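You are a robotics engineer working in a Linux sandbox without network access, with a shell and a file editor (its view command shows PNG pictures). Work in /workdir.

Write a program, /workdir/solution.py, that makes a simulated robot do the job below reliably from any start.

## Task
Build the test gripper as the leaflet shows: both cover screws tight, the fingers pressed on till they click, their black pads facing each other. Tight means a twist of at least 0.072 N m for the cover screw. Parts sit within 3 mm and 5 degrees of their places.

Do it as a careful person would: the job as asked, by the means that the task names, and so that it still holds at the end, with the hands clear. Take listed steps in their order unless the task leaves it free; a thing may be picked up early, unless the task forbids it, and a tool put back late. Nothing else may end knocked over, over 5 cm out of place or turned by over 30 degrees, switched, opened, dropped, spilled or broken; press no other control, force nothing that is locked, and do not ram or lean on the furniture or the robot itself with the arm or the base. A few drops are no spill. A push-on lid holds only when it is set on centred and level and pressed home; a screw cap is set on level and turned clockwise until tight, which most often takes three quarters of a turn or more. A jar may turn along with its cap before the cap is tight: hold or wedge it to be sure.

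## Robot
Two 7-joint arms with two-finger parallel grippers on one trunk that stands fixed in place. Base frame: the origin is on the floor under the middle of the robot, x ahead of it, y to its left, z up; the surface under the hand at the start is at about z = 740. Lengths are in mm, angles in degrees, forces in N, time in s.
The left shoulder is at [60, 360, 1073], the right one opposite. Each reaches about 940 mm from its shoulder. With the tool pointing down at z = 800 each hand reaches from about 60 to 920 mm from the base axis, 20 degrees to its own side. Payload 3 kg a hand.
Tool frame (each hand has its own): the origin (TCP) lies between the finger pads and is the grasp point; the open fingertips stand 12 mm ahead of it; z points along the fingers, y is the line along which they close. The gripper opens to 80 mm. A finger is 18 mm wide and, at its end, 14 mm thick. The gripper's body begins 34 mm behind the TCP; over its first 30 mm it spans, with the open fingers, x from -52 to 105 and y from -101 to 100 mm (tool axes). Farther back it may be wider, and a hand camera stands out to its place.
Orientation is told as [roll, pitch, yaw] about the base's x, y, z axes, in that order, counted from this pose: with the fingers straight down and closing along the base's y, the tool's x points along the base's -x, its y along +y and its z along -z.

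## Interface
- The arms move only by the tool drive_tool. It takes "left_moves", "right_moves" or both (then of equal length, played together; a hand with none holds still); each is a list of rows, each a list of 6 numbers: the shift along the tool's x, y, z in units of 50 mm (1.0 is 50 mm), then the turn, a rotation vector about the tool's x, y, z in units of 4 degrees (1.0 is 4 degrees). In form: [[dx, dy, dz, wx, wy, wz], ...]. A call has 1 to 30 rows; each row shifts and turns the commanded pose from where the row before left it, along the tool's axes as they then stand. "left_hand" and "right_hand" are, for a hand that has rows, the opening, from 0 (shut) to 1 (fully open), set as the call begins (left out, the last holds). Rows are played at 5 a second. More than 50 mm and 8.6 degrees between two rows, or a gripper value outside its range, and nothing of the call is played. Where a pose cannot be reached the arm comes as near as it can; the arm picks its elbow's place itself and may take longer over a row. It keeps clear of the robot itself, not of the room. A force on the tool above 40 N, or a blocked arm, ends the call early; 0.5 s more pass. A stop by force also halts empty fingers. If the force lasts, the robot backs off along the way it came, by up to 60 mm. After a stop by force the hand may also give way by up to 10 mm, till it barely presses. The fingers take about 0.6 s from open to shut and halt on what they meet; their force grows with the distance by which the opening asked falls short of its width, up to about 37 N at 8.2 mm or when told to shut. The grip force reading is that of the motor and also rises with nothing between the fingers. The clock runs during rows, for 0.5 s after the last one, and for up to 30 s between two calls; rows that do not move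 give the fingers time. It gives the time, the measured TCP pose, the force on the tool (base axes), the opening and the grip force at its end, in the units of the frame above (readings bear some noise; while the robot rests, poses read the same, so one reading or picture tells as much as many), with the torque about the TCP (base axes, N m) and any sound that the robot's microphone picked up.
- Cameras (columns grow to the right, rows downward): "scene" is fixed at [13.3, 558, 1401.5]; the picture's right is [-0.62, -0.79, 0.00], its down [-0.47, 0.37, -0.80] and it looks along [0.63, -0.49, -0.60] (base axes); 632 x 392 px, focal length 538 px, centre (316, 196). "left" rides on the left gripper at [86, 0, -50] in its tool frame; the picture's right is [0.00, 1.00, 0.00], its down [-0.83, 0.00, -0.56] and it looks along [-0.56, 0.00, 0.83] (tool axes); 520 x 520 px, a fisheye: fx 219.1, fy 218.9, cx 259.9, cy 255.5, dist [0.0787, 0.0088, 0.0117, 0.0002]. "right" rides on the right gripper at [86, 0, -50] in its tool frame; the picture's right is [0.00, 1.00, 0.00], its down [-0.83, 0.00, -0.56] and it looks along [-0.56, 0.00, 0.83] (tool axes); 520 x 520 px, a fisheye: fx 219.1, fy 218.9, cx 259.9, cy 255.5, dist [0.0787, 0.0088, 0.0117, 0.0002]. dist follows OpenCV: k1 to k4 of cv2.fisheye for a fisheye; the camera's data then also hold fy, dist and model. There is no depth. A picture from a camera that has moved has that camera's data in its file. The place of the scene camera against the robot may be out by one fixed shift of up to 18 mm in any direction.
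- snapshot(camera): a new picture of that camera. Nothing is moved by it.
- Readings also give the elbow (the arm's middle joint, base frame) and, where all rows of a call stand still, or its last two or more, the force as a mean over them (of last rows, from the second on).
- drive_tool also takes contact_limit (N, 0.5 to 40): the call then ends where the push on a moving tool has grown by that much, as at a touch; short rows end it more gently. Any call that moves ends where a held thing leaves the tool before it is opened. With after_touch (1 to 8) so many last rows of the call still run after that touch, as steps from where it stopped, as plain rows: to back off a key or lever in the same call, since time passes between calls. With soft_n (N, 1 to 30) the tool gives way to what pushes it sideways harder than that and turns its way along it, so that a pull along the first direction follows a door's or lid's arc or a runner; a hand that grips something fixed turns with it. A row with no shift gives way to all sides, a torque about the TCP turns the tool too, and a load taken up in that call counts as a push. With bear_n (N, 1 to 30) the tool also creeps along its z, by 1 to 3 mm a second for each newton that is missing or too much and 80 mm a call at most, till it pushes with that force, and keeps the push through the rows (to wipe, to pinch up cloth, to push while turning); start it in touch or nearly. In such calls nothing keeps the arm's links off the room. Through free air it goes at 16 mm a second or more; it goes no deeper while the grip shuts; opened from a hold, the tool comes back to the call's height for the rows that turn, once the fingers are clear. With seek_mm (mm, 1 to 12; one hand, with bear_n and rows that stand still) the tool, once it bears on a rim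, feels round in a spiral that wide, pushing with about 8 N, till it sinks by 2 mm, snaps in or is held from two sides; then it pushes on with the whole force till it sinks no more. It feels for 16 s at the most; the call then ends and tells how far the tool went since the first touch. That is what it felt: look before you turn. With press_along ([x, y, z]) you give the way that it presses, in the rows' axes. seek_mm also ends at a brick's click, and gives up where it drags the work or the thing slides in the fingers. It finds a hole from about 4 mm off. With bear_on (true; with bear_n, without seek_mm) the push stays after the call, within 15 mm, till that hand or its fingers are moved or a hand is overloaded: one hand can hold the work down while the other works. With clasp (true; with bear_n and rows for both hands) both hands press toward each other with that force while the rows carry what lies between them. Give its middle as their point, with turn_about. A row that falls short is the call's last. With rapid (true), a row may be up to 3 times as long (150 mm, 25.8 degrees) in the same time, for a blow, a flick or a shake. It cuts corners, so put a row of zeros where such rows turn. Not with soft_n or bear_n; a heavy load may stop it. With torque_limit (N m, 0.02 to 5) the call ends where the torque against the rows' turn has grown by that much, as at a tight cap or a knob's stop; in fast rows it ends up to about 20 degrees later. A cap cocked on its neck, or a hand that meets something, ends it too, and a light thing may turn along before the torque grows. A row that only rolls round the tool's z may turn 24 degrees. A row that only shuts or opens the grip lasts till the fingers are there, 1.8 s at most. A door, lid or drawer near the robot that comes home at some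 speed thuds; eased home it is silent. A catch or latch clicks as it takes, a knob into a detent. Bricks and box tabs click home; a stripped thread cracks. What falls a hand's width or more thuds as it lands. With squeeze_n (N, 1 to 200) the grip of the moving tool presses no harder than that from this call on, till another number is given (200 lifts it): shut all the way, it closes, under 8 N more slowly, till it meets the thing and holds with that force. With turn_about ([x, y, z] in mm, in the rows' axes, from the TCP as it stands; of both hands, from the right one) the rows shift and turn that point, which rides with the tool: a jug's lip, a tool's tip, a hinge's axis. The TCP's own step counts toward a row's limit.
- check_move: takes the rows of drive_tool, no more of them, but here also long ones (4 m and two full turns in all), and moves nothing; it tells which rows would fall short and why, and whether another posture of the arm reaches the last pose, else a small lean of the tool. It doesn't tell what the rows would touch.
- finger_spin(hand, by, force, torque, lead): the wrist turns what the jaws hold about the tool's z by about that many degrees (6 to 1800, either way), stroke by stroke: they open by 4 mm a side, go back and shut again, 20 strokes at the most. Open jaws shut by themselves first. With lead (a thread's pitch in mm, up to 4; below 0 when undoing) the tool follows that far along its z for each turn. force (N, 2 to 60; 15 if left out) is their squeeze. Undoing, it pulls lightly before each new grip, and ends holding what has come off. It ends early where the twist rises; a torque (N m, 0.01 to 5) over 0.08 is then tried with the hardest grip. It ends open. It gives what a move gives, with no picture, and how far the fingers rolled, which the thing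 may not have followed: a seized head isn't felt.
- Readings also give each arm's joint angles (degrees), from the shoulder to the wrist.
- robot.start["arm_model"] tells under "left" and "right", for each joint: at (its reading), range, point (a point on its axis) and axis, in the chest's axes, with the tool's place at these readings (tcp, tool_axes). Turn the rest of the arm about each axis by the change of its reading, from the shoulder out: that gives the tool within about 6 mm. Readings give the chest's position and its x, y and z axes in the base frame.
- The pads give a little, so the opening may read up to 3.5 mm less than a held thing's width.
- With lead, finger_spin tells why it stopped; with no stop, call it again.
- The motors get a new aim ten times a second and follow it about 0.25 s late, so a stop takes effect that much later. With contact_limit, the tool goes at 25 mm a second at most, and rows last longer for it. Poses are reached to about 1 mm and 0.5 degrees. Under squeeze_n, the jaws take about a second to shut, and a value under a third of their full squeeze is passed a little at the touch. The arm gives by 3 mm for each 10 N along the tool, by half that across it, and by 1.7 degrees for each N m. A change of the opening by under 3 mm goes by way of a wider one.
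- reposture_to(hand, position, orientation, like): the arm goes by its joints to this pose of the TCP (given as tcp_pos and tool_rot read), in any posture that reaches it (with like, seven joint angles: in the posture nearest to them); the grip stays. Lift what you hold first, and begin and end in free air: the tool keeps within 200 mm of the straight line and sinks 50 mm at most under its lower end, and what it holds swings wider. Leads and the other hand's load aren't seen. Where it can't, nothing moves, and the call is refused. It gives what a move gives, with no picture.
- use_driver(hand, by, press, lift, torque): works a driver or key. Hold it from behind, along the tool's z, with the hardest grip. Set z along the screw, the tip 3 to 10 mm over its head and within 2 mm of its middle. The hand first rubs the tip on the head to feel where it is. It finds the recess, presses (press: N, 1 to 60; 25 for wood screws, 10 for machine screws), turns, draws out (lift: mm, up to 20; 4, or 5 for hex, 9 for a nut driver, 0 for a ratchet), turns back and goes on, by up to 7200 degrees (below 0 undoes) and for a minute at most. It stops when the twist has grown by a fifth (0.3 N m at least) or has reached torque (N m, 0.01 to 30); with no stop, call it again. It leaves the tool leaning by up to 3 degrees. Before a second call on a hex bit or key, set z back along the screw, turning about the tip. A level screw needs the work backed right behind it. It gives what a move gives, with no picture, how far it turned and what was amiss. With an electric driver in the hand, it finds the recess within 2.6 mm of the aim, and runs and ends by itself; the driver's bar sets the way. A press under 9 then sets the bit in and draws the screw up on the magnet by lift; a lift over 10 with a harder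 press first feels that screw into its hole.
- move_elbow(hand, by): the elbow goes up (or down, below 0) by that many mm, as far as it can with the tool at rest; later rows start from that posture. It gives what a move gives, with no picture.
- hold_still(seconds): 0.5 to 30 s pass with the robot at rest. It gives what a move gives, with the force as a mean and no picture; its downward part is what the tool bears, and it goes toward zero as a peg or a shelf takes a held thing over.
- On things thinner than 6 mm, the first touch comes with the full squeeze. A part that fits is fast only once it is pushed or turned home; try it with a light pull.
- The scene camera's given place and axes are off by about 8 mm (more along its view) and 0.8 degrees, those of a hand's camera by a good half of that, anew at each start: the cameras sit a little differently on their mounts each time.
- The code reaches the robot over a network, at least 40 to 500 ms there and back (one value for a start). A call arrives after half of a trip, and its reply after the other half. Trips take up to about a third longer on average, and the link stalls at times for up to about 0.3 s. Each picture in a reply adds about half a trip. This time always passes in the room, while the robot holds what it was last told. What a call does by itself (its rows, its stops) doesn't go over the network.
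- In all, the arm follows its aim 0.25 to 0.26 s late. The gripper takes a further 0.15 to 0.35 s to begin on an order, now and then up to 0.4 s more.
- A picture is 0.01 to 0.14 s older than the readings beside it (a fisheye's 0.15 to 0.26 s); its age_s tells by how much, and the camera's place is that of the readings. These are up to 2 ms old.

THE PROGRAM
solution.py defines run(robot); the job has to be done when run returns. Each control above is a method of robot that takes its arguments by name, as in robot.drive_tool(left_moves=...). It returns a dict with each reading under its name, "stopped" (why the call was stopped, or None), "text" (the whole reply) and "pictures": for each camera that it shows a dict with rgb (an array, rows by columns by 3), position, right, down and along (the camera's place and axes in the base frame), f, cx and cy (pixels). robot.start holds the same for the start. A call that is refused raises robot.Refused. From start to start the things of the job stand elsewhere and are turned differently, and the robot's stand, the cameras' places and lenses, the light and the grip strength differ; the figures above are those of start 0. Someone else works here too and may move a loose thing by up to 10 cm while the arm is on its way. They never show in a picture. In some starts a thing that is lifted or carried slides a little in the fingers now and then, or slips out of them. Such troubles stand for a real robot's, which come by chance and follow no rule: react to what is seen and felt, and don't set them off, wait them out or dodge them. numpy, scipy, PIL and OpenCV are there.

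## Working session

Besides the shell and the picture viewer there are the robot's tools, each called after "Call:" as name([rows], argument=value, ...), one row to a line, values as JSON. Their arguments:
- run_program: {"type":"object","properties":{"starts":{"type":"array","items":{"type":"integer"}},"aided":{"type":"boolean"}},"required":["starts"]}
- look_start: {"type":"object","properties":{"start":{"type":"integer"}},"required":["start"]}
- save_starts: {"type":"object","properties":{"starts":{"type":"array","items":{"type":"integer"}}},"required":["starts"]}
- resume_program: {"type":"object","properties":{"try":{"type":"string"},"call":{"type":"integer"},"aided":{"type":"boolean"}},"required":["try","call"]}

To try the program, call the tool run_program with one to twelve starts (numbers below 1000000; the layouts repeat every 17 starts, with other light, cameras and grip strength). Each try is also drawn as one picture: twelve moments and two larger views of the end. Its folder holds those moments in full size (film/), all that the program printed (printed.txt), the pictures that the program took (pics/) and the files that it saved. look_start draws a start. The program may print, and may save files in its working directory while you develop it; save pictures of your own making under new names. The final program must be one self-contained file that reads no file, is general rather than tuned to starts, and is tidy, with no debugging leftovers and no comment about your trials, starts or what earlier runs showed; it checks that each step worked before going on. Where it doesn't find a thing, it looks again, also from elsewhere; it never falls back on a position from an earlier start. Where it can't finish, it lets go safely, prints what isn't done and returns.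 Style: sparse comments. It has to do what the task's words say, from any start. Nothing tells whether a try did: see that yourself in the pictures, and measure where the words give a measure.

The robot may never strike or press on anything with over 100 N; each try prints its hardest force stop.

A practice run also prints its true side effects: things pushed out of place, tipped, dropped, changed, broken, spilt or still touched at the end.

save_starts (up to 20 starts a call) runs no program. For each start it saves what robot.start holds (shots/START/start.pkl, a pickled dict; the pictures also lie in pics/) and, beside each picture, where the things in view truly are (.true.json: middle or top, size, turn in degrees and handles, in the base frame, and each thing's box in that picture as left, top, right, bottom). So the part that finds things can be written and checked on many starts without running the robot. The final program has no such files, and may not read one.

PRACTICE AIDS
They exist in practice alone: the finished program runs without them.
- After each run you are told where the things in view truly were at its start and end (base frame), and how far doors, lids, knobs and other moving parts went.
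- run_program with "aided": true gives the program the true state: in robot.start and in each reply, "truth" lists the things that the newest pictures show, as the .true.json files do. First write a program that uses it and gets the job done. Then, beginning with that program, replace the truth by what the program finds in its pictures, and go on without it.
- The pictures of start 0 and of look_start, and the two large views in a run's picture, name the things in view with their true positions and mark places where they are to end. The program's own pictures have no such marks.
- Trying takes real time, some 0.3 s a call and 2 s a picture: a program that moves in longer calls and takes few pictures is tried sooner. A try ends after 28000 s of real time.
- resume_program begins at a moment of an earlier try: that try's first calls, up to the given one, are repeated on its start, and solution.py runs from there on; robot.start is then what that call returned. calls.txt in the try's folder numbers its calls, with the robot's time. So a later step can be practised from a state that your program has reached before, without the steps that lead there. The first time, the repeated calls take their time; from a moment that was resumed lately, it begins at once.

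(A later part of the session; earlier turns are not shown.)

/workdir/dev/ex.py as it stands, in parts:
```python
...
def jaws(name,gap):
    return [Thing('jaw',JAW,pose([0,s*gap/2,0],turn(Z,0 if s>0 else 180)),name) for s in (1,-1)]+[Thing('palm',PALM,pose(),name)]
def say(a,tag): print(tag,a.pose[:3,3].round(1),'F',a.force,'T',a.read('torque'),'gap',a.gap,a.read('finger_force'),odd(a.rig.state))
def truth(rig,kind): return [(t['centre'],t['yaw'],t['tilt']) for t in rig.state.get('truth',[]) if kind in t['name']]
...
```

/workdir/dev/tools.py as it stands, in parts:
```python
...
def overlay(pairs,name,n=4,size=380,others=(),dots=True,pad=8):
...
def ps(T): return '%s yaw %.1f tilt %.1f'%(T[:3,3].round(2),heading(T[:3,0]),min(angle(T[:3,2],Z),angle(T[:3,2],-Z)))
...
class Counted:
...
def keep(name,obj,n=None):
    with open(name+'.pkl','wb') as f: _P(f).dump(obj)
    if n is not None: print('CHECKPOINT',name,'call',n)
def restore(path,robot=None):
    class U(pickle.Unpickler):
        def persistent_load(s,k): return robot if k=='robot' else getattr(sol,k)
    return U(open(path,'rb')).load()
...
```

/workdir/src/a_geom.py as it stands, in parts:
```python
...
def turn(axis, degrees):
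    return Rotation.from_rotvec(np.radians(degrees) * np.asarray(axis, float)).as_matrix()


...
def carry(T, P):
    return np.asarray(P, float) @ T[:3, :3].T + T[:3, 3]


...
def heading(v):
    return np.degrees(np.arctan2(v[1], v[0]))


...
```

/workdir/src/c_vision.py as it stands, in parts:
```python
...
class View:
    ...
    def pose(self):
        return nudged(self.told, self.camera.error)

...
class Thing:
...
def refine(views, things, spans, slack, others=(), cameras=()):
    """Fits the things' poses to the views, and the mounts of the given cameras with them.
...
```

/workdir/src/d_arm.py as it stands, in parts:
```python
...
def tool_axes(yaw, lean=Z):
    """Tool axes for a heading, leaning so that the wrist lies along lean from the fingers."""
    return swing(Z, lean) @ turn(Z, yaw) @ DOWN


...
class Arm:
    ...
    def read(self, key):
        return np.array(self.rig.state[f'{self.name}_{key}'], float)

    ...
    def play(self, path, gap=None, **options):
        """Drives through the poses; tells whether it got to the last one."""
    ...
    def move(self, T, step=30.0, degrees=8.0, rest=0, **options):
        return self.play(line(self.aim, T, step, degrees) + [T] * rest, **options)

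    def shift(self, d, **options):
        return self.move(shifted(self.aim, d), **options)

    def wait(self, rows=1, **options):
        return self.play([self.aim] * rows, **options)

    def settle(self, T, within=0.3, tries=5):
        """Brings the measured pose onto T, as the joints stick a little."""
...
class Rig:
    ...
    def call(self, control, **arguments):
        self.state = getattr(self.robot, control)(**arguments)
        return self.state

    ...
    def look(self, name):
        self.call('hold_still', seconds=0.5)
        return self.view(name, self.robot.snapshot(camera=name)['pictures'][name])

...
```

```bash
cd /workdir && cat > solution.py <<'EOF'
import sys; sys.path.insert(0,'/workdir/dev')
from ex import *
def run(robot):
    robot=Counted(robot,303)
    rig,T,h=restore('/workdir/runs/009_start3/screw_in.pkl',robot); L,R=rig.arms['left'],rig.arms['right']; O=[]
    body=[t for t in T if t.kind=='body'][0]; cover=Thing('cover',COVER,body.T.copy())
    def tr():
        v=rig.look('right'); J=jaws('right',R.gap)[:2]
        refine([v],[cover],[4,3,2,2],[3,3,.05,.05,.05,3],others=J)
        s=Thing('screw',SCREW,cover.T@pose([57,0,-5])); refine([v],[s],[8,6,4,3,2],[.05,.05,4,.05,.05,.05],others=J+[cover])
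        O.append((v,cover)); print('   cover',ps(cover.T),'screw at',carry(cover.T,[57,0,0])[:2],'z',s.T[2,3].round(2),'truth',[(t['centre'],t['yaw']) for t in rig.state['truth'] if 'screw' in t['name'] and t['centre'][2]>790],truth(rig,'body'),truth(rig,'rack'))
    def at(a): return pose(carry(cover.T,[57,0,19]),tool_axes(heading(cover.T[:3,0])+180))@pose(R=turn(Z,a))
    def roll(a,n): return [R.aim@pose(R=turn(Z,a*i/n)) for i in range(n+1)]
    R.wait(1,gap=14); R.move(at(0),step=2); R.move(at(-30)); tr(); R.settle(at(-30))
    for k in range(45):
        ok=R.play(roll(60,3),gap=0,squeeze_n=8 if 6<=k<18 else 200,torque_limit=0.12); print(k,robot.n,rig.state['clock'],end=' '); say(R,'turned')
        if not ok or abs(R.read('torque')[2])>0.06:
            keep('tight%d'%k,(rig,T,cover),robot.n); tz=[]
            for i in range(4): rig.call('hold_still',seconds=.5); tz.append(R.read('torque')[2])
            print(tz); tr()
            if abs(np.mean(tz))>0.05: break
        if ok: R.play(roll(-60,3),gap=14)
        else: R.wait(1,gap=14); R.move(at(-30))
        if k%3==2: tr(); R.settle(at(-30),tries=2); keep('s%d'%k,(rig,T,cover),robot.n)
    overlay(O,'o.png',5,300,pad=10)
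EOF
```

```text
(no output)
```

Call:
resume_program(try="009_start3", call=303, aided=true)

```text
start 3: the program ran to its end; ended at 634 s after 165 calls; force stops 0; side effects: none; picture: runs/012_start3/film.png
truly, at the start (base frame, mm): gripper body middle [581.0, -82.0, 776.0], turned -179.0 degrees; pinion middle [417.0, -7.0, 755.0], turned 103.0 degrees; red cover middle [627.0, -304.0, 761.0], turned -90.0 degrees; jaw rack middle [674.0, 124.0, 767.0], turned 103.0 degrees; jaw rack middle [743.0, -36.0, 757.0], turned 72.0 degrees; gripper finger middle [380.0, 81.0, 783.0], turned 12.0 degrees; cover screw middle [384.0, -16.0, 759.0], turned 46.0 degrees; gripper finger middle [438.0, 194.0, 783.0], turned -129.0 degrees; cover screw middle [413.0, -87.0, 759.0], turned -17.0 degrees; kit screwdriver middle [457.0, -274.0, 765.0], turned -90.0 degrees; gripper kit board middle [531.0, -104.0, 749.0], turned -90.0 degrees
truly, at the end (base frame, mm): gripper body middle [558.0, -6.0, 776.0], turned -95.0 degrees; red cover middle [558.0, -6.0, 799.0], turned -95.0 degrees; jaw rack middle [559.0, 10.0, 801.0], turned -96.0 degrees; jaw rack middle [557.0, -21.0, 801.0], turned 85.0 degrees; gripper finger middle [380.0, 81.0, 783.0], turned 12.0 degrees; cover screw middle [384.0, -16.0, 759.0], turned 46.0 degrees; gripper finger middle [438.0, 194.0, 783.0], turned -129.0 degrees; cover screw middle [553.0, -63.0, 797.0], turned -37.0 degrees; gripper kit board middle [531.0, -104.0, 749.0], turned -90.0 degrees; kit screwdriver middle [457.0, -274.0, 765.0], turned -90.0 degrees; leaflet middle [918.0, -5.0, 873.0], turned -91.0 degrees
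 at 40 N']
34 431 577.1 turned [554.5 -60.6 814.7] F [-0.1 -3.8 -0.7] T [-0.02 -0.02  0.03] gap 8.1 23.0 ['stops so far: 1, the hardest at 40 N']
35 433 580.8 turned [554.5 -61.  814.9] F [-0.9 -0.3 -0.4] T [ 0.01 -0.01 -0.03] gap 8.0 23.4 ['stops so far: 1, the hardest at 40 N']
   cover [558.19  -4.08 796.11] yaw -94.6 tilt 0.7 screw at [553.59 -60.89] z 791.55 truth [([554.0, -62.0, 797.0], 13.0)] [([558.0, -5.0, 776.0], -94.0, 0)] [([559.0, 11.0, 801.0], -95.0, 0), ([557.0, -20.0, 801.0], 85.0, 0)]
CHECKPOINT s35 call 438
36 439 587.9 turned [553.9 -61.5 815.2] F [ 0.5 -0.7 -0.4] T [-0.01  0.01 -0.01] gap 7.8 22.6 ['stops so far: 1, the hardest at 40 N']
37 441 592.0 turned [554.5 -60.9 815.3] F [ 1.6 -1.7 -0.1] T [ 0.01 -0.04  0.04] gap 8.0 23.0 ['stops so far: 1, the hardest at 40 N']
38 443 596.1 turned [554.  -61.1 814.9] F [0.3 0.6 0. ] T [ 0.03 -0.03 -0.03] gap 7.9 23.3 ['stops so far: 1, the hardest at 40 N']
   cover [558.01  -4.63 796.11] yaw -95.1 tilt 0.7 screw at [552.98 -61.41] z 791.44 truth [([553.0, -62.0, 797.0], -33.0)] [([558.0, -5.0, 776.0], -95.0, 0)] [([559.0, 10.0, 801.0], -95.0, 0), ([557.0, -20.0, 801.0], 85.0, 0)]
CHECKPOINT s38 call 448
39 449 603.7 turned [553.1 -61.7 815.2] F [ 3.1  0.3 -0.1] T [-0.02 -0.07  0.  ] gap 7.7 22.7 ['stops so far: 1, the hardest at 40 N']
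40 451 607.8 turned [553.  -61.7 815.3] F [ 3.1  0.9 -0.6] T [ 0.02  0.03 -0.02] gap 8.0 22.9 ['stops so far: 1, the hardest at 40 N']
41 453 611.9 turned [553.3 -61.6 815.3] F [-0.8  0.3  0.8] T [ 0.04 -0.02  0.  ] gap 8.0 22.8 ['stops so far: 1, the hardest at 40 N']
   cover [558.01  -4.94 796.1 ] yaw -95.4 tilt 0.7 screw at [552.67 -61.68] z 791.46 truth [([553.0, -62.0, 797.0], -36.0)] [([558.0, -6.0, 776.0], -95.0, 0)] [([559.0, 10.0, 801.0], -96.0, 0), ([557.0, -21.0, 801.0], 84.0, 0)]
CHECKPOINT s41 call 458
42 459 619.0 turned [553.  -61.9 815.2] F [-0.5 -1.2 -0.7] T [ 0.01  0.   -0.01] gap 7.9 23.2 ['stops so far: 1, the hardest at 40 N']
43 461 623.2 turned [553.2 -62.2 815.3] F [ 0.2 -0.9  0.6] T [-0.02  0.   -0.01] gap 8.1 22.6 ['stops so far: 1, the hardest at 40 N']
44 463 628.4 turned [553.5 -62.2 815.6] F [ 1.1 -0.4  0.6] T [ 0.02 -0.01  0.  ] gap 8.1 22.9 ['stops so far: 1, the hardest at 40 N']
   cover [558.21  -5.22 796.1 ] yaw -95.1 tilt 0.7 screw at [553.1  -61.99] z 791.43 truth [([553.0, -63.0, 797.0], -37.0)] [([558.0, -6.0, 776.0], -95.0, 0)] [([559.0, 10.0, 801.0], -96.0, 0), ([557.0, -21.0, 801.0], 85.0, 0)]
CHECKPOINT s44 call 468
```

```bash
cd /workdir; cat runs/012_start3/printed.txt | sed "s/'stops so far[^']*',\?//"
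```

```text
   cover [560.07  -0.14 796.14] yaw -90.5 tilt 0.7 screw at [559.59 -57.13] z 793.49 truth [([560.0, -57.0, 802.0], -17.0)] [([560.0, 0.0, 776.0], -90.0, 0)] [([560.0, 15.0, 801.0], -91.0, 0), ([560.0, -16.0, 801.0], 89.0, 0)]
0 314 407.2 turned [559.9 -56.7 816.1] F [ 4.2  0.7 -1. ] T [ 0.    0.02 -0.02] gap 8.0 22.6 []
1 316 411.0 turned [560.1 -56.7 815.7] F [ 0.9 -0.5  0.2] T [-0.01 -0.01  0.02] gap 8.0 22.9 []
2 318 414.8 turned [559.6 -57.7 816.5] F [-0.3 -3.5  0.7] T [ 0.01  0.02 -0.01] gap 8.0 22.7 []
   cover [560.01  -0.89 796.13] yaw -91.0 tilt 0.7 screw at [559.03 -57.88] z 793.02 truth [([559.0, -58.0, 801.0], 164.0)] [([560.0, -1.0, 776.0], -91.0, 0)] [([560.0, 15.0, 801.0], -91.0, 0), ([560.0, -16.0, 801.0], 89.0, 0)]
CHECKPOINT s2 call 323
3 324 421.6 turned [559.2 -57.6 815.1] F [-0.4  1.6  0.4] T [0.   0.03 0.  ] gap 8.1 23.3 []
4 326 425.5 turned [558.9 -58.6 815.1] F [-4.1 -1.   0.3] T [ 0.02 -0.02  0.04] gap 7.9 23.5 []
5 328 429.0 turned [558.7 -58.4 815.4] F [-1.2 -0.7 -0.3] T [0.03 0.01 0.05] gap 8.0 23.2 []
   cover [559.64  -0.86 796.13] yaw -91.2 tilt 0.7 screw at [558.46 -57.85] z 792.62 truth [([559.0, -58.0, 801.0], -16.0)] [([560.0, -1.0, 776.0], -91.0, 0)] [([560.0, 15.0, 801.0], -91.0, 0), ([560.0, -16.0, 801.0], 89.0, 0)]
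CHECKPOINT s5 call 333
6 334 436.4 turned [559.1 -57.7 814.7] F [2.3 1.2 0.3] T [ 0.02 -0.03 -0.02] gap 8.4 6.6 []
7 336 440.2 turned [558.9 -58.3 814.8] F [0.2 0.  0.3] T [-0.02 -0.02  0.  ] gap 8.4 7.3 []
8 338 444.0 turned [559.3 -57.6 815.3] F [ 0.2 -1.1  0. ] T [-0.04  0.03  0.  ] gap 8.8 8.0 []
   cover [559.5   -1.03 796.12] yaw -91.4 tilt 0.7 screw at [558.13 -58.01] z 792.18 truth [([559.0, -58.0, 801.0], 173.0)] [([560.0, -1.0, 776.0], -91.0, 0)] [([560.0, 14.0, 801.0], -92.0, 0), ([560.0, -17.0, 801.0], 89.0, 0)]
CHECKPOINT s8 call 343
9 344 451.1 turned [558.8 -58.6 815.5] F [-1.3 -0.1  0. ] T [0.01 0.01 0.03] gap 8.5 7.6 []
10 346 455.5 turned [558.8 -58.6 815.6] F [-0.7  1.1  0.5] T [ 0.03 -0.02  0.01] gap 8.4 8.3 []
11 348 459.3 turned [558.1 -58.6 815.3] F [-0.5  0.4  0.4] T [0.01 0.05 0.01] gap 8.6 7.1 []
   cover [559.43  -1.27 796.12] yaw -91.7 tilt 0.7 screw at [557.69 -58.24] z 791.89 truth [([558.0, -59.0, 800.0], 0.0)] [([560.0, -2.0, 776.0], -92.0, 0)] [([560.0, 14.0, 801.0], -92.0, 0), ([559.0, -17.0, 801.0], 88.0, 0)]
CHECKPOINT s11 call 353
12 354 466.4 turned [558.2 -58.4 815. ] F [-0.1  2.   0.1] T [-0.01 -0.05  0.01] gap 8.3 8.0 []
13 356 470.1 turned [557.9 -58.8 814.8] F [2.4 1.  0. ] T [-0.01 -0.02 -0.01] gap 8.5 7.5 []
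14 358 473.9 turned [557.8 -58.5 815.2] F [2.9 1.5 0. ] T [ 0.01 -0.04  0.01] gap 8.6 7.8 []
   cover [559.16  -1.66 796.12] yaw -92.3 tilt 0.7 screw at [556.87 -58.61] z 791.62 truth [([557.0, -59.0, 800.0], -167.0)] [([559.0, -2.0, 776.0], -92.0, 0)] [([560.0, 14.0, 801.0], -92.0, 0), ([559.0, -17.0, 801.0], 88.0, 0)]
CHECKPOINT s14 call 363
15 364 480.8 turned [556.9 -58.9 815.2] F [ 0.1  1.5 -1.3] T [0.04 0.01 0.01] gap 8.2 15.4 []
16 366 484.5 turned [557.4 -59.2 815.6] F [2.  0.5 0. ] T [ 0.03 -0.03  0.02] gap 8.0 15.9 []
17 368 488.2 turned [556.5 -59.1 814.9] F [ 1.2  2.5 -0.3] T [-0.02  0.01  0.  ] gap 8.1 15.9 []
   cover [558.85  -2.66 796.11] yaw -93.2 tilt 0.7 screw at [555.67 -59.57] z 791.45 truth [([556.0, -60.0, 799.0], 15.0)] [([559.0, -3.0, 776.0], -93.0, 0)] [([559.0, 13.0, 801.0], -93.0, 0), ([558.0, -18.0, 801.0], 87.0, 0)]
CHECKPOINT s17 call 373
18 374 495.1 turned [555.8 -59.9 815.1] F [-4.1  0.3  0. ] T [ 0.02  0.01 -0.01] gap 8.1 22.8 []
19 376 498.7 turned [556.2 -59.6 815.1] F [ 0.4 -0.1 -0.6] T [ 0.03 -0.02  0.  ] gap 7.9 23.3 []
20 378 502.1 turned [556.2 -60.  815. ] F [ 0.2  0.3 -0.1] T [-0.03  0.08  0.05] gap 7.9 22.9 []
   cover [559.04  -2.78 796.11] yaw -93.2 tilt 0.7 screw at [555.88 -59.69] z 790.96 truth [([556.0, -60.0, 799.0], -165.0)] [([559.0, -3.0, 776.0], -93.0, 0)] [([559.0, 12.0, 801.0], -93.0, 0), ([558.0, -18.0, 801.0], 87.0, 0)]
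CHECKPOINT s20 call 383
21 384 509.0 turned [556.4 -59.4 815.5] F [-0.6  1.8  1. ] T [-0.02 -0.03  0.02] gap 8.1 23.2 []
22 386 512.6 turned [556.5 -59.9 816.1] F [-0.2  0.5  0.2] T [ 0.03  0.04 -0.04] gap 8.0 23.4 []
23 388 516.3 turned [556.4 -59.9 816.3] F [-0.4  1.1  0.3] T [ 0.01 -0.02  0.03] gap 8.1 23.0 []
   cover [558.92  -2.96 796.11] yaw -93.1 tilt 0.7 screw at [555.82 -59.87] z 790.35 truth [([556.0, -60.0, 799.0], 15.0)] [([559.0, -3.0, 776.0], -93.0, 0)] [([559.0, 12.0, 801.0], -93.0, 0), ([559.0, -18.0, 801.0], 87.0, 0)]
CHECKPOINT s23 call 393
24 394 523.4 turned [555.9 -59.8 815.5] F [0.6 0.9 2.3] T [ 0.04 -0.02  0.  ] gap 8.1 23.1 []
25 396 527.0 turned [555.  -60.7 815.1] F [ 0.  -0.7 -0.6] T [0.02 0.02 0.04] gap 8.0 23.1 []
26 398 530.6 turned [555.8 -60.3 815.1] F [-2.1  0.   0.9] T [0.03 0.05 0.01] gap 7.8 23.1 []
   cover [558.75  -3.72 796.1 ] yaw -93.8 tilt 0.7 screw at [555.02 -60.59] z 790.0 truth [([556.0, -61.0, 798.0], -167.0)] [([559.0, -4.0, 776.0], -93.0, 0)] [([559.0, 12.0, 801.0], -94.0, 0), ([558.0, -19.0, 801.0], 86.0, 0)]
CHECKPOINT s26 call 402
27 403 536.7 turned [555.  -60.8 815. ] F [-0.3  1.3  0.8] T [ 0.07 -0.01  0.03] gap 8.1 22.7 []
28 405 540.5 turned [554.9 -61.4 815.3] F [-3.6 -1.2  0.5] T [0.   0.01 0.03] gap 8.1 23.1 []
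29 407 544.6 turned [554.6 -61.4 815.7] F [-3.4 -0.7  0.2] T [ 0.    0.   -0.02] gap 8.3 23.4 []
   cover [558.34  -3.82 796.1 ] yaw -94.2 tilt 0.7 screw at [554.15 -60.66] z 791.73 truth [([555.0, -61.0, 798.0], 13.0)] [([559.0, -4.0, 776.0], -94.0, 0)] [([559.0, 11.0, 801.0], -94.0, 0), ([557.0, -20.0, 801.0], 85.0, 0)]
CHECKPOINT s29 call 412
30 413 551.5 turned [554.9 -61.1 814.6] F [2.4 2.1 1.3] T [ 0.06 -0.04 -0.01] gap 8.0 22.9 []
31 415 554.9 turned [554.7 -61.2 814.4] F [-0.8  0.2  0.4] T [ 0.03  0.04 -0.01] gap 8.2 23.2 []
32 417 558.7 turned [554.6 -61.2 814.4] F [2.7 0.4 0.5] T [ 0.04 -0.01 -0.09] gap 8.0 23.6 []
CHECKPOINT tight32 call 417
[np.float64(-0.03), np.float64(-0.05), np.float64(-0.02), np.float64(-0.02)]
   cover [558.54  -4.69 796.11] yaw -94.5 tilt 0.7 screw at [554.05 -61.52] z 792.69 truth [([554.0, -62.0, 797.0], -167.0)] [([558.0, -5.0, 776.0], -94.0, 0)] [([559.0, 11.0, 801.0], -95.0, 0), ([557.0, -20.0, 801.0], 85.0, 0)]
   cover [558.    -4.2  796.11] yaw -94.6 tilt 0.7 screw at [553.45 -61.01] z 791.87 truth [([554.0, -62.0, 797.0], -167.0)] [([558.0, -5.0, 776.0], -94.0, 0)] [([559.0, 11.0, 801.0], -95.0, 0), ([557.0, -20.0, 801.0], 85.0, 0)]
CHECKPOINT s32 call 428
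33 429 572.6 turned [554.4 -60.8 815. ] F [ 0.7 -1.7 -1.6] T [-0.03  0.02 -0.02] gap 8.0 22.9 []
34 431 577.1 turned [554.5 -60.6 814.7] F [-0.1 -3.8 -0.7] T [-0.02 -0.02  0.03] gap 8.1 23.0 []
35 433 580.8 turned [554.5 -61.  814.9] F [-0.9 -0.3 -0.4] T [ 0.01 -0.01 -0.03] gap 8.0 23.4 []
   cover [558.19  -4.08 796.11] yaw -94.6 tilt 0.7 screw at [553.59 -60.89] z 791.55 truth [([554.0, -62.0, 797.0], 13.0)] [([558.0, -5.0, 776.0], -94.0, 0)] [([559.0, 11.0, 801.0], -95.0, 0), ([557.0, -20.0, 801.0], 85.0, 0)]
CHECKPOINT s35 call 438
36 439 587.9 turned [553.9 -61.5 815.2] F [ 0.5 -0.7 -0.4] T [-0.01  0.01 -0.01] gap 7.8 22.6 []
37 441 592.0 turned [554.5 -60.9 815.3] F [ 1.6 -1.7 -0.1] T [ 0.01 -0.04  0.04] gap 8.0 23.0 []
38 443 596.1 turned [554.  -61.1 814.9] F [0.3 0.6 0. ] T [ 0.03 -0.03 -0.03] gap 7.9 23.3 []
   cover [558.01  -4.63 796.11] yaw -95.1 tilt 0.7 screw at [552.98 -61.41] z 791.44 truth [([553.0, -62.0, 797.0], -33.0)] [([558.0, -5.0, 776.0], -95.0, 0)] [([559.0, 10.0, 801.0], -95.0, 0), ([557.0, -20.0, 801.0], 85.0, 0)]
CHECKPOINT s38 call 448
39 449 603.7 turned [553.1 -61.7 815.2] F [ 3.1  0.3 -0.1] T [-0.02 -0.07  0.  ] gap 7.7 22.7 []
40 451 607.8 turned [553.  -61.7 815.3] F [ 3.1  0.9 -0.6] T [ 0.02  0.03 -0.02] gap 8.0 22.9 []
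41 453 611.9 turned [553.3 -61.6 815.3] F [-0.8  0.3  0.8] T [ 0.04 -0.02  0.  ] gap 8.0 22.8 []
   cover [558.01  -4.94 796.1 ] yaw -95.4 tilt 0.7 screw at [552.67 -61.68] z 791.46 truth [([553.0, -62.0, 797.0], -36.0)] [([558.0, -6.0, 776.0], -95.0, 0)] [([559.0, 10.0, 801.0], -96.0, 0), ([557.0, -21.0, 801.0], 84.0, 0)]
CHECKPOINT s41 call 458
42 459 619.0 turned [553.  -61.9 815.2] F [-0.5 -1.2 -0.7] T [ 0.01  0.   -0.01] gap 7.9 23.2 []
43 461 623.2 turned [553.2 -62.2 815.3] F [ 0.2 -0.9  0.6] T [-0.02  0.   -0.01] gap 8.1 22.6 []
44 463 628.4 turned [553.5 -62.2 815.6] F [ 1.1 -0.4  0.6] T [ 0.02 -0.01  0.  ] gap 8.1 22.9 []
   cover [558.21  -5.22 796.1 ] yaw -95.1 tilt 0.7 screw at [553.1  -61.99] z 791.43 truth [([553.0, -63.0, 797.0], -37.0)] [([558.0, -6.0, 776.0], -95.0, 0)] [([559.0, 10.0, 801.0], -96.0, 0), ([557.0, -21.0, 801.0], 85.0, 0)]
CHECKPOINT s44 call 468
```

```bash
cd /workdir && grep -h "gap" runs/00[2-9]*/printed.txt | grep -v "gap 8[01]" | cut -c1-170 | head -60; ls runs/00[2-5]*/; grep -il "force" runs/00[2-5]*/printed.txt
```

```text
['stopped', 'text', 'clock', 'left_tcp_pos', 'left_tool_rot', 'left_wrist_force', 'left_torque', 'left_finger_gap', 'left_finger_force', 'left_joint angles', 'left_elbow'
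left_finger_gap: 80.1
right_finger_gap: 80.1
go right [473.  -98.  787.3] err [0.6 1.8 8.2] [-1.   0.2 -0.2] F [-3.8, 2.0, 22.8] gap 79.9 t 105.5 pics []
go right [430.  -74.9 805. ] err [-1.3 -2.5 -8.1] [1.2 0.1 0.4] F [0.6, -0.7, -0.6] gap 79.9 t 110.0 pics []
go right [430.  -96.5 810.5] err [0.2 1.4 0.6] [-0.1 -0.3  0.1] F [-0.8, 0.7, -0.7] gap 79.9 t 112.9 pics []
go right [ 450. -400. 1050.] err [-1.2 -1.4 -0.6] [ 0.2 -0.  -0.4] F [0.0, -0.4, -0.1] gap 79.9 t 117.5 pics []
grabbed [581.1 -81.8 784.1] F [0.8 1.2 0.2] T [-0.15 -0.05 -0.04] gap 53.8 22.6 []
lifted [581.7 -81.5 834.8] F [ 0.1  0.5 -7.4] T [ 0.02  0.02 -0.04] gap 53.8 23.5 []
above [559.8   0.3 787.6] F [-1.  1. -7.] T [-0.02  0.    0.03] gap 53.8 23.3 []
down [560.3   0.2 784.4] F [ 0.7 -0.1 -6.1] T [-0.04  0.04  0.01] gap 53.8 22.8 ["stopped in row 4 (right hand): the force on the tool changed by as much as was asked; th
grabbed [417.3  -5.8 763.4] F [-0.2 -0.9 -0.3] T [ 0.07 -0.02  0.  ] gap 18.6 23.0 []
lifted [417.5  -5.2 813.3] F [-0.2 -0.7 -0.7] T [-0.05  0.01  0.01] gap 18.6 23.2 []
over axle [559.2   0.5 813.6] F [ 0.7  0.  -0.2] T [0.03 0.   0.04] gap 0.1 16.7 []
down [559.6  -0.2 806.8] F [-0.2  0.4 -0.1] T [0.03 0.03 0.03] gap 0.1 16.6 ["stopped in row 9 (right hand): the force on the tool changed by as much as was asked; the co
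['stopped', 'text', 'clock', 'left_tcp_pos', 'left_tool_rot', 'left_wrist_force', 'left_torque', 'left_finger_gap', 'left_finger_force', 'left_joint angles', 'left_elbow'
grabbed [480.6  -1.9 764.1] F [-0.4  0.1  0.6] T [-0.03  0.02  0.04] gap 18.6 23.3 []
lifted [479.4  -2.  814.2] F [ 0.6 -0.7 -0.4] T [-0.04  0.    0.02] gap 18.6 22.9 []
over axle [558.6  -0.6 812.3] F [-0.9  0.8  0.1] T [-0.01 -0.02  0.02] gap 18.6 23.1 []
down [559.7  -0.1 798.1] F [ 1.4 -0.6  2.9] T [-0.01 -0.03  0.01] gap 18.6 22.6 []
grabbed [736.9 -53.9 770. ] F [-0.3  1.   0.3] T [ 0.    0.05 -0.01] gap 13.2 23.0 []
lifted [735.8 -55.1 820.1] F [ 0.4  0.6 -0.6] T [-0.01  0.02  0.  ] gap 13.2 23.5 []
over pocket [560.7 -35.2 830.4] F [ 0.1  0.5 -0.3] T [ 0.04 -0.01 -0.02] gap 13.2 23.1 []
down [560.9 -34.9 815.2] F [ 1.6 -1.2  3.5] T [ 0.11  0.01 -0.04] gap 13.2 22.7 []
grabbed [677.7 104.4 780.4] F [0.5 0.8 0.2] T [-0.02  0.    0.02] gap 13.5 23.1 []
lifted [677.8 104.7 830.4] F [ 0.8 -0.4  0. ] T [ 0.01 -0.02  0.01] gap 13.5 23.0 []
over pocket [560.2  36.8 830.4] F [ 0.2 -0.3 -0.1] T [ 0.01 -0.01  0.02] gap 13.5 23.2 []
down [560.6  36.9 825.8] F [ 0.4 -0.8  0. ] T [0.01 0.01 0.01] gap 13.5 23.0 ["stopped in row 7 (right hand): the force on the tool changed by as much as was asked; the c
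tip on board [ 560.8 -129.7  782.6] F [-0.8 -1.   1.4] T [0.17 0.   0.04] gap 0.0 0.1 ['stops so far: 1, the hardest at 40 N', "stopped in row 4 (right hand): the force o
rack held [560.4  31.8 812.7] F [-0.9 -0.1 -0.4] T [0.03 0.03 0.03] gap 13.5 23.1 ['stops so far: 1, the hardest at 40 N']
slid [560.6  35.3 813.6] F [0.  0.3 0. ] T [ 0.03 -0.02  0.  ] gap 13.5 23.5 ['stops so far: 1, the hardest at 40 N']
grabbed [ 627.1 -303.4  769.5] F [0.5 0.2 0. ] T [0.02 0.02 0.01] gap 53.8 22.7 ['stops so far: 1, the hardest at 40 N']
lifted [ 626.7 -302.4  819.8] F [-0.8  0.3 -0.1] T [0.01 0.02 0.  ] gap 53.8 22.9 ['stops so far: 1, the hardest at 40 N']
over dowels [560.9   0.5 814.8] F [ 0.4  0.2 -1. ] T [ 0.02  0.   -0.01] gap 53.8 23.6 ['stops so far: 1, the hardest at 40 N']
down [560.5   0.2 808.6] F [-1.  -0.7  0.5] T [-0.04 -0.03 -0.04] gap 53.8 23.3 ['stops so far: 1, the hardest at 40 N', "stopped in row 9 (right hand): the force on the 
grabbed [412.9 -87.2 774.5] F [ 0.3 -0.4  0.4] T [ 0.02  0.03 -0.02] gap 8.3 22.8 ['stops so far: 1, the hardest at 40 N']
lifted [412.  -88.8 823.8] F [ 0.3 -0.2 -0.2] T [-0.01  0.02 -0.01] gap 8.3 23.1 ['stops so far: 1, the hardest at 40 N']
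down [560.  -57.7 817.3] F [-0.1 -0.3 -0.1] T [-0.01  0.02 -0.01] gap 8.3 22.7 ['stops so far: 1, the hardest at 40 N', "stopped in row 12 (right hand): the force on the 
runs/002_start0/:
calls.txt
film
film.png
log.pkl
pics
printed.txt
solution.py

runs/003_start0/:
calls.txt
film
film.png
log.pkl
pics
printed.txt
solution.py

runs/004_start0/:
calls.txt
film
film.png
log.pkl
pics
printed.txt
solution.py

runs/005_start0/:
calls.txt
film
film.png
pics
printed.txt
solution.py
runs/002_start0/printed.txt
```

View /workdir/runs/012_start3/o.png

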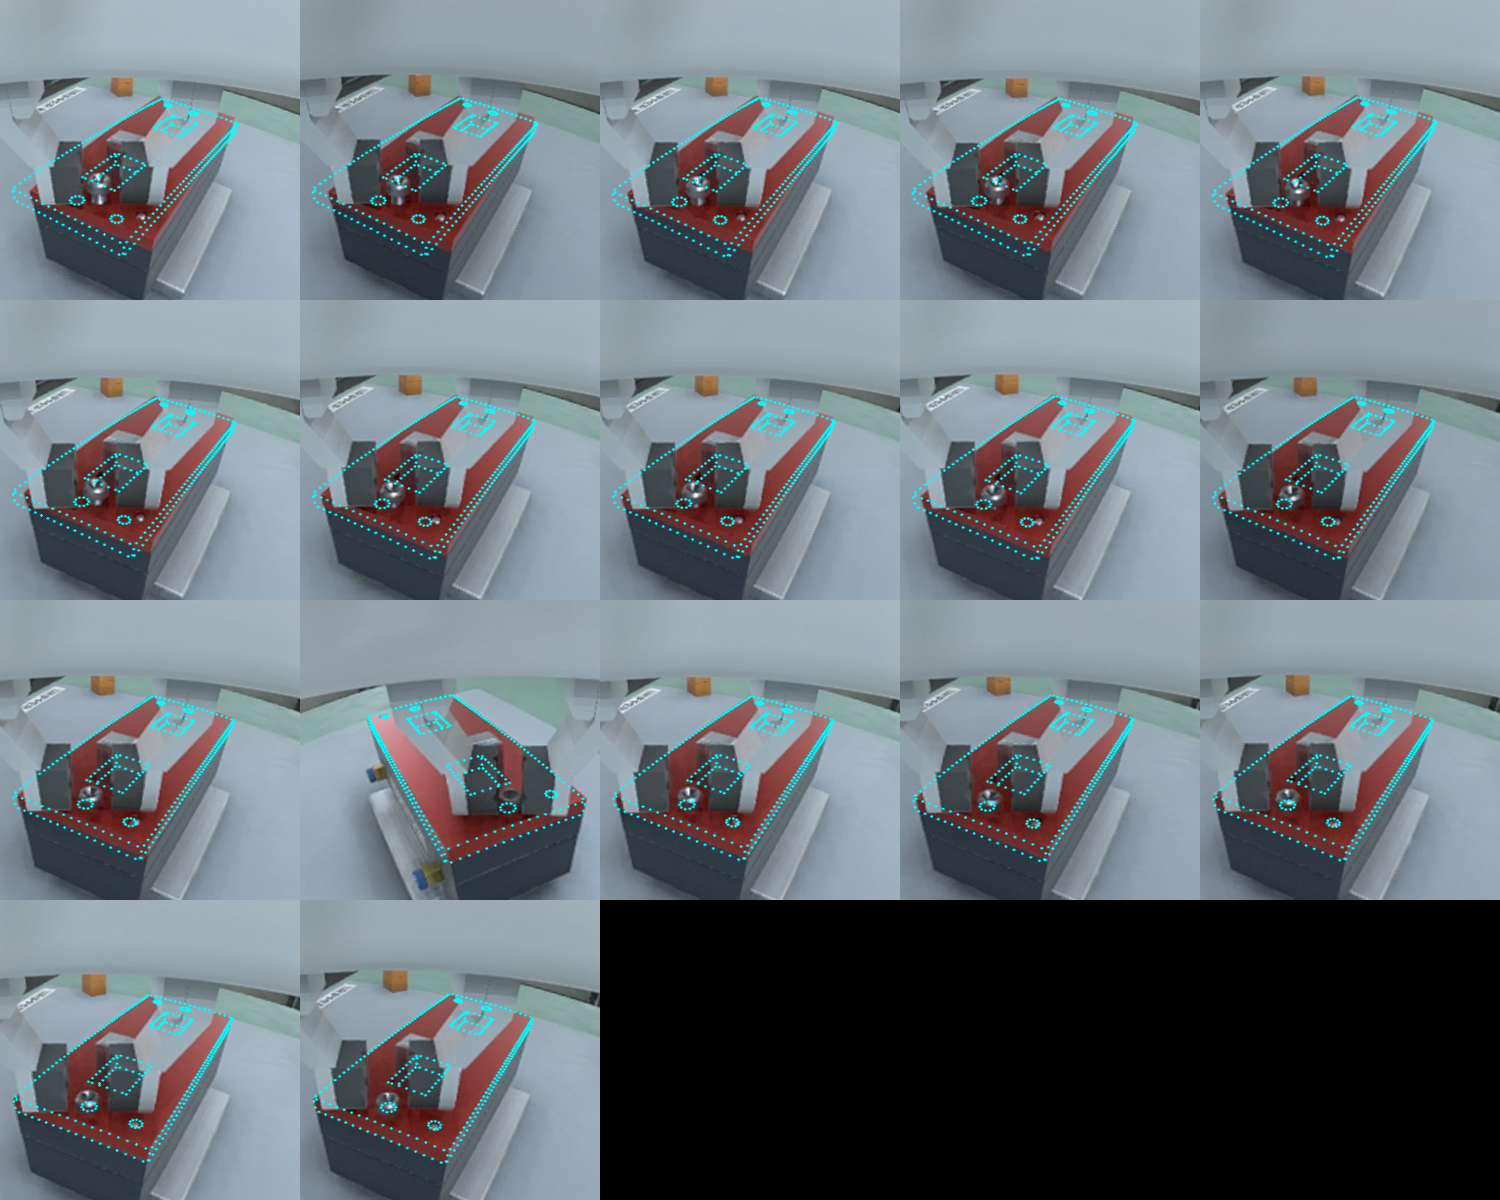

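```bash
cd /workdir && cat > solution.py <<'EOF'
import sys; sys.path.insert(0,'/workdir/dev')
from ex import *
def run(robot):
    robot=Counted(robot,468)
    rig,T,cover=restore('/workdir/runs/012_start3/s44.pkl',robot); L,R=rig.arms['left'],rig.arms['right']; O=[]
    def tr():
        v=rig.look('right'); J=jaws('right',R.gap)[:2]
        refine([v],[cover],[4,3,2,2],[3,3,.05,.05,.05,3],others=J)
        O.append((v,Thing('s',SCREW,cover.T@pose([57,0,-8])))); print('   truth',[(t['centre'],t['yaw']) for t in rig.state['truth'] if 'screw' in t['name'] and t['centre'][2]>790],truth(rig,'body'))
    H=[19]
    def at(a): return pose(carry(cover.T,[57,0,H[0]]),tool_axes(heading(cover.T[:3,0])+180))@pose(R=turn(Z,a))
    def roll(a,n): return [R.aim@pose(R=turn(Z,a*i/n)) for i in range(n+1)]
    R.shift([0,0,-5],step=.4,contact_limit=3); say(R,'touch'); R.wait(3); say(R,'touch')
    H[0]=R.pose[2,3]-cover.T[2,3]+0.8; print(H); R.move(at(-30)); R.settle(at(-30)); say(R,'up')
    for lim,n in ((.2,3),(.1,12),(.08,12),(.07,12),(.06,12),(.05,12),(.08,3),(.06,3)):
        ok=R.play(roll(60,n),gap=0,torque_limit=lim); print(lim,n,ok,R.read('tool_rot'),end=' '); say(R,'turned')
        R.wait(1,gap=14); R.move(at(-30)); tr(); R.settle(at(-30),tries=2)
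    for tq in (.08,.12):
        rig.call('finger_spin',hand='right',by=45,force=30,torque=tq,lead=0.8); say(R,'spin'); print(rig.state['clock'],R.read('tool_rot'))
        R.aim=R.pose; R.move(at(-30)); tr(); R.settle(at(-30),tries=2)
    overlay(O,'o.png',5,300,pad=20,dots=False)
EOF
```

```text
(no output)
```

Call:
resume_program(try="012_start3", call=468, aided=true)

```text
start 3: the program ran to its end; ended at 729 s after 73 calls; force stops 0; side effects: none; picture: runs/013_start3/film.png
truly, at the start (base frame, mm): gripper body middle [581.0, -82.0, 776.0], turned -179.0 degrees; pinion middle [417.0, -7.0, 755.0], turned 103.0 degrees; red cover middle [627.0, -304.0, 761.0], turned -90.0 degrees; jaw rack middle [674.0, 124.0, 767.0], turned 103.0 degrees; jaw rack middle [743.0, -36.0, 757.0], turned 72.0 degrees; gripper finger middle [380.0, 81.0, 783.0], turned 12.0 degrees; cover screw middle [384.0, -16.0, 759.0], turned 46.0 degrees; gripper finger middle [438.0, 194.0, 783.0], turned -129.0 degrees; cover screw middle [413.0, -87.0, 759.0], turned -17.0 degrees; kit screwdriver middle [457.0, -274.0, 765.0], turned -90.0 degrees; gripper kit board middle [531.0, -104.0, 749.0], turned -90.0 degrees
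truly, at the end (base frame, mm): gripper body middle [558.0, -7.0, 776.0], turned -96.0 degrees; red cover middle [558.0, -7.0, 799.0], turned -96.0 degrees; jaw rack middle [559.0, 8.0, 801.0], turned -97.0 degrees; jaw rack middle [557.0, -22.0, 801.0], turned 84.0 degrees; gripper finger middle [380.0, 81.0, 783.0], turned 12.0 degrees; cover screw middle [384.0, -16.0, 759.0], turned 46.0 degrees; gripper finger middle [438.0, 194.0, 783.0], turned -129.0 degrees; cover screw middle [552.0, -64.0, 797.0], turned -41.0 degrees; gripper kit board middle [531.0, -104.0, 749.0], turned -90.0 degrees; kit screwdriver middle [457.0, -274.0, 765.0], turned -90.0 degrees; leaflet middle [918.0, -5.0, 873.0], turned -91.0 degrees
0, -6.0, 776.0], -95.0, 0)]
0.08 12 True [ 0.2  0.  54.5] turned [553.6 -61.5 814.5] F [ 2.  -1.6  0.4] T [-0.03  0.01  0.  ] gap 7.9 23.2 ['stops so far: 1, the hardest at 40 N']
   truth [([553.0, -63.0, 797.0], -39.0)] [([558.0, -6.0, 776.0], -95.0, 0)]
0.07 12 False [  0.   -0.1 111.9] turned [552.5 -62.7 815.6] F [-0.1  0.5  0.4] T [-0.04 -0.05  0.  ] gap 7.8 23.0 ['stops so far: 1, the hardest at 40 N', 'stopped in row 2 (right hand): the torque grew by the amount asked; the commanded pose is now the measured one']
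   truth [([552.0, -63.0, 797.0], -39.0)] [([558.0, -6.0, 776.0], -96.0, 0)]
0.06 12 False [  0.2   0.4 113.4] turned [552.4 -61.8 815.1] F [-0.5  0.5  0.2] T [-0.01 -0.03  0.  ] gap 7.2 22.7 ['stops so far: 1, the hardest at 40 N', 'stopped in row 2 (right hand): the torque grew by the amount asked; the commanded pose is now the measured one']
   truth [([553.0, -63.0, 797.0], -39.0)] [([558.0, -6.0, 776.0], -95.0, 0)]
0.05 12 False [ -0.2   0.  113.2] turned [551.9 -62.4 815.8] F [-1.  -1.3  0.2] T [ 0.01 -0.01 -0.01] gap 7.9 22.9 ['stops so far: 1, the hardest at 40 N', 'stopped in row 3 (right hand): the torque grew by the amount asked; the commanded pose is now the measured one']
   truth [([552.0, -63.0, 797.0], -39.0)] [([558.0, -6.0, 776.0], -96.0, 0)]
0.08 3 False [  0.1  -0.2 102.6] turned [551.7 -62.9 815.4] F [-0.7  0.8  1. ] T [-0.01 -0.03  0.07] gap 7.3 23.0 ['stops so far: 1, the hardest at 40 N', 'stopped in row 3 (right hand): the torque grew by the amount asked; the commanded pose is now the measured one']
   truth [([552.0, -63.0, 797.0], -40.0)] [([558.0, -7.0, 776.0], -96.0, 0)]
0.06 3 False [ -0.2   0.3 112.1] turned [551.1 -63.3 815.7] F [-0.1  0.4 -0.5] T [0.02 0.06 0.02] gap 7.9 22.6 ['stops so far: 1, the hardest at 40 N', 'stopped in row 2 (right hand): the torque grew by the amount asked; the commanded pose is now the measured one']
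   truth [([551.0, -64.0, 797.0], -40.0)] [([558.0, -7.0, 776.0], -96.0, 0)]
spin [552.2 -63.6 815.4] F [ 0.2 -0.6 -1.1] T [-0.03 -0.03 -0.03] gap 15.0 0.1 ['stops so far: 1, the hardest at 40 N', 'fingers rolled: 45.0', 'strokes: 1']
711.6 [ 0.3 -0.2 68.1]
   truth [([552.0, -64.0, 797.0], -41.0)] [([558.0, -7.0, 776.0], -96.0, 0)]
spin [552.1 -62.9 815.6] F [0.6 0.5 0. ] T [ 0.   -0.01 -0.01] gap 15.0 0.1 ['stops so far: 1, the hardest at 40 N', 'fingers rolled: 45.0', 'strokes: 1']
723.4 [ 0.  -0.2 69. ]
   truth [([552.0, -64.0, 797.0], -41.0)] [([558.0, -7.0, 776.0], -96.0, 0)]
```

```bash
cd /workdir; cat runs/013_start3/printed.txt | sed "s/'stops so far[^']*',\?//"
```

```text
touch [553.5 -62.  814.1] F [-0.2  0.2  0. ] T [-0.01  0.02  0.  ] gap 13.9 0.1 [ "stopped in row 6 (right hand): the force on the tool changed by as much as was asked; the commanded pose now lies on the row's line, as far along as the tool got"]
touch [553.5 -62.  814.1] F [-0.2 -0.5  0.9] T [-0.02 -0.01  0.03] gap 13.9 0.0 []
[np.float64(18.795766037953218)]
up [553.3 -62.3 815. ] F [-0.5  0.3 -0.4] T [0.02 0.   0.03] gap 13.9 0.1 []
0.2 3 True [ 0.   0.1 55. ] turned [553.5 -62.1 815.3] F [-0.9 -0.6  0.6] T [0.02 0.04 0.02] gap 7.7 23.1 []
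   truth [([553.0, -63.0, 797.0], -37.0)] [([558.0, -6.0, 776.0], -95.0, 0)]
0.1 12 False [-0.2  0.3 89.2] turned [553.1 -61.4 814.4] F [-0.6 -0.6  0.3] T [0.03 0.03 0.  ] gap 7.8 23.7 [ 'stopped in row 7 (right hand): the torque grew by the amount asked; the commanded pose is now the measured one']
   truth [([553.0, -63.0, 797.0], -38.0)] [([558.0, -6.0, 776.0], -95.0, 0)]
0.08 12 True [ 0.2  0.  54.5] turned [553.6 -61.5 814.5] F [ 2.  -1.6  0.4] T [-0.03  0.01  0.  ] gap 7.9 23.2 []
   truth [([553.0, -63.0, 797.0], -39.0)] [([558.0, -6.0, 776.0], -95.0, 0)]
0.07 12 False [  0.   -0.1 111.9] turned [552.5 -62.7 815.6] F [-0.1  0.5  0.4] T [-0.04 -0.05  0.  ] gap 7.8 23.0 [ 'stopped in row 2 (right hand): the torque grew by the amount asked; the commanded pose is now the measured one']
   truth [([552.0, -63.0, 797.0], -39.0)] [([558.0, -6.0, 776.0], -96.0, 0)]
0.06 12 False [  0.2   0.4 113.4] turned [552.4 -61.8 815.1] F [-0.5  0.5  0.2] T [-0.01 -0.03  0.  ] gap 7.2 22.7 [ 'stopped in row 2 (right hand): the torque grew by the amount asked; the commanded pose is now the measured one']
   truth [([553.0, -63.0, 797.0], -39.0)] [([558.0, -6.0, 776.0], -95.0, 0)]
0.05 12 False [ -0.2   0.  113.2] turned [551.9 -62.4 815.8] F [-1.  -1.3  0.2] T [ 0.01 -0.01 -0.01] gap 7.9 22.9 [ 'stopped in row 3 (right hand): the torque grew by the amount asked; the commanded pose is now the measured one']
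   truth [([552.0, -63.0, 797.0], -39.0)] [([558.0, -6.0, 776.0], -96.0, 0)]
0.08 3 False [  0.1  -0.2 102.6] turned [551.7 -62.9 815.4] F [-0.7  0.8  1. ] T [-0.01 -0.03  0.07] gap 7.3 23.0 [ 'stopped in row 3 (right hand): the torque grew by the amount asked; the commanded pose is now the measured one']
   truth [([552.0, -63.0, 797.0], -40.0)] [([558.0, -7.0, 776.0], -96.0, 0)]
0.06 3 False [ -0.2   0.3 112.1] turned [551.1 -63.3 815.7] F [-0.1  0.4 -0.5] T [0.02 0.06 0.02] gap 7.9 22.6 [ 'stopped in row 2 (right hand): the torque grew by the amount asked; the commanded pose is now the measured one']
   truth [([551.0, -64.0, 797.0], -40.0)] [([558.0, -7.0, 776.0], -96.0, 0)]
spin [552.2 -63.6 815.4] F [ 0.2 -0.6 -1.1] T [-0.03 -0.03 -0.03] gap 15.0 0.1 [ 'fingers rolled: 45.0', 'strokes: 1']
711.6 [ 0.3 -0.2 68.1]
   truth [([552.0, -64.0, 797.0], -41.0)] [([558.0, -7.0, 776.0], -96.0, 0)]
spin [552.1 -62.9 815.6] F [0.6 0.5 0. ] T [ 0.   -0.01 -0.01] gap 15.0 0.1 [ 'fingers rolled: 45.0', 'strokes: 1']
723.4 [ 0.  -0.2 69. ]
   truth [([552.0, -64.0, 797.0], -41.0)] [([558.0, -7.0, 776.0], -96.0, 0)]
```

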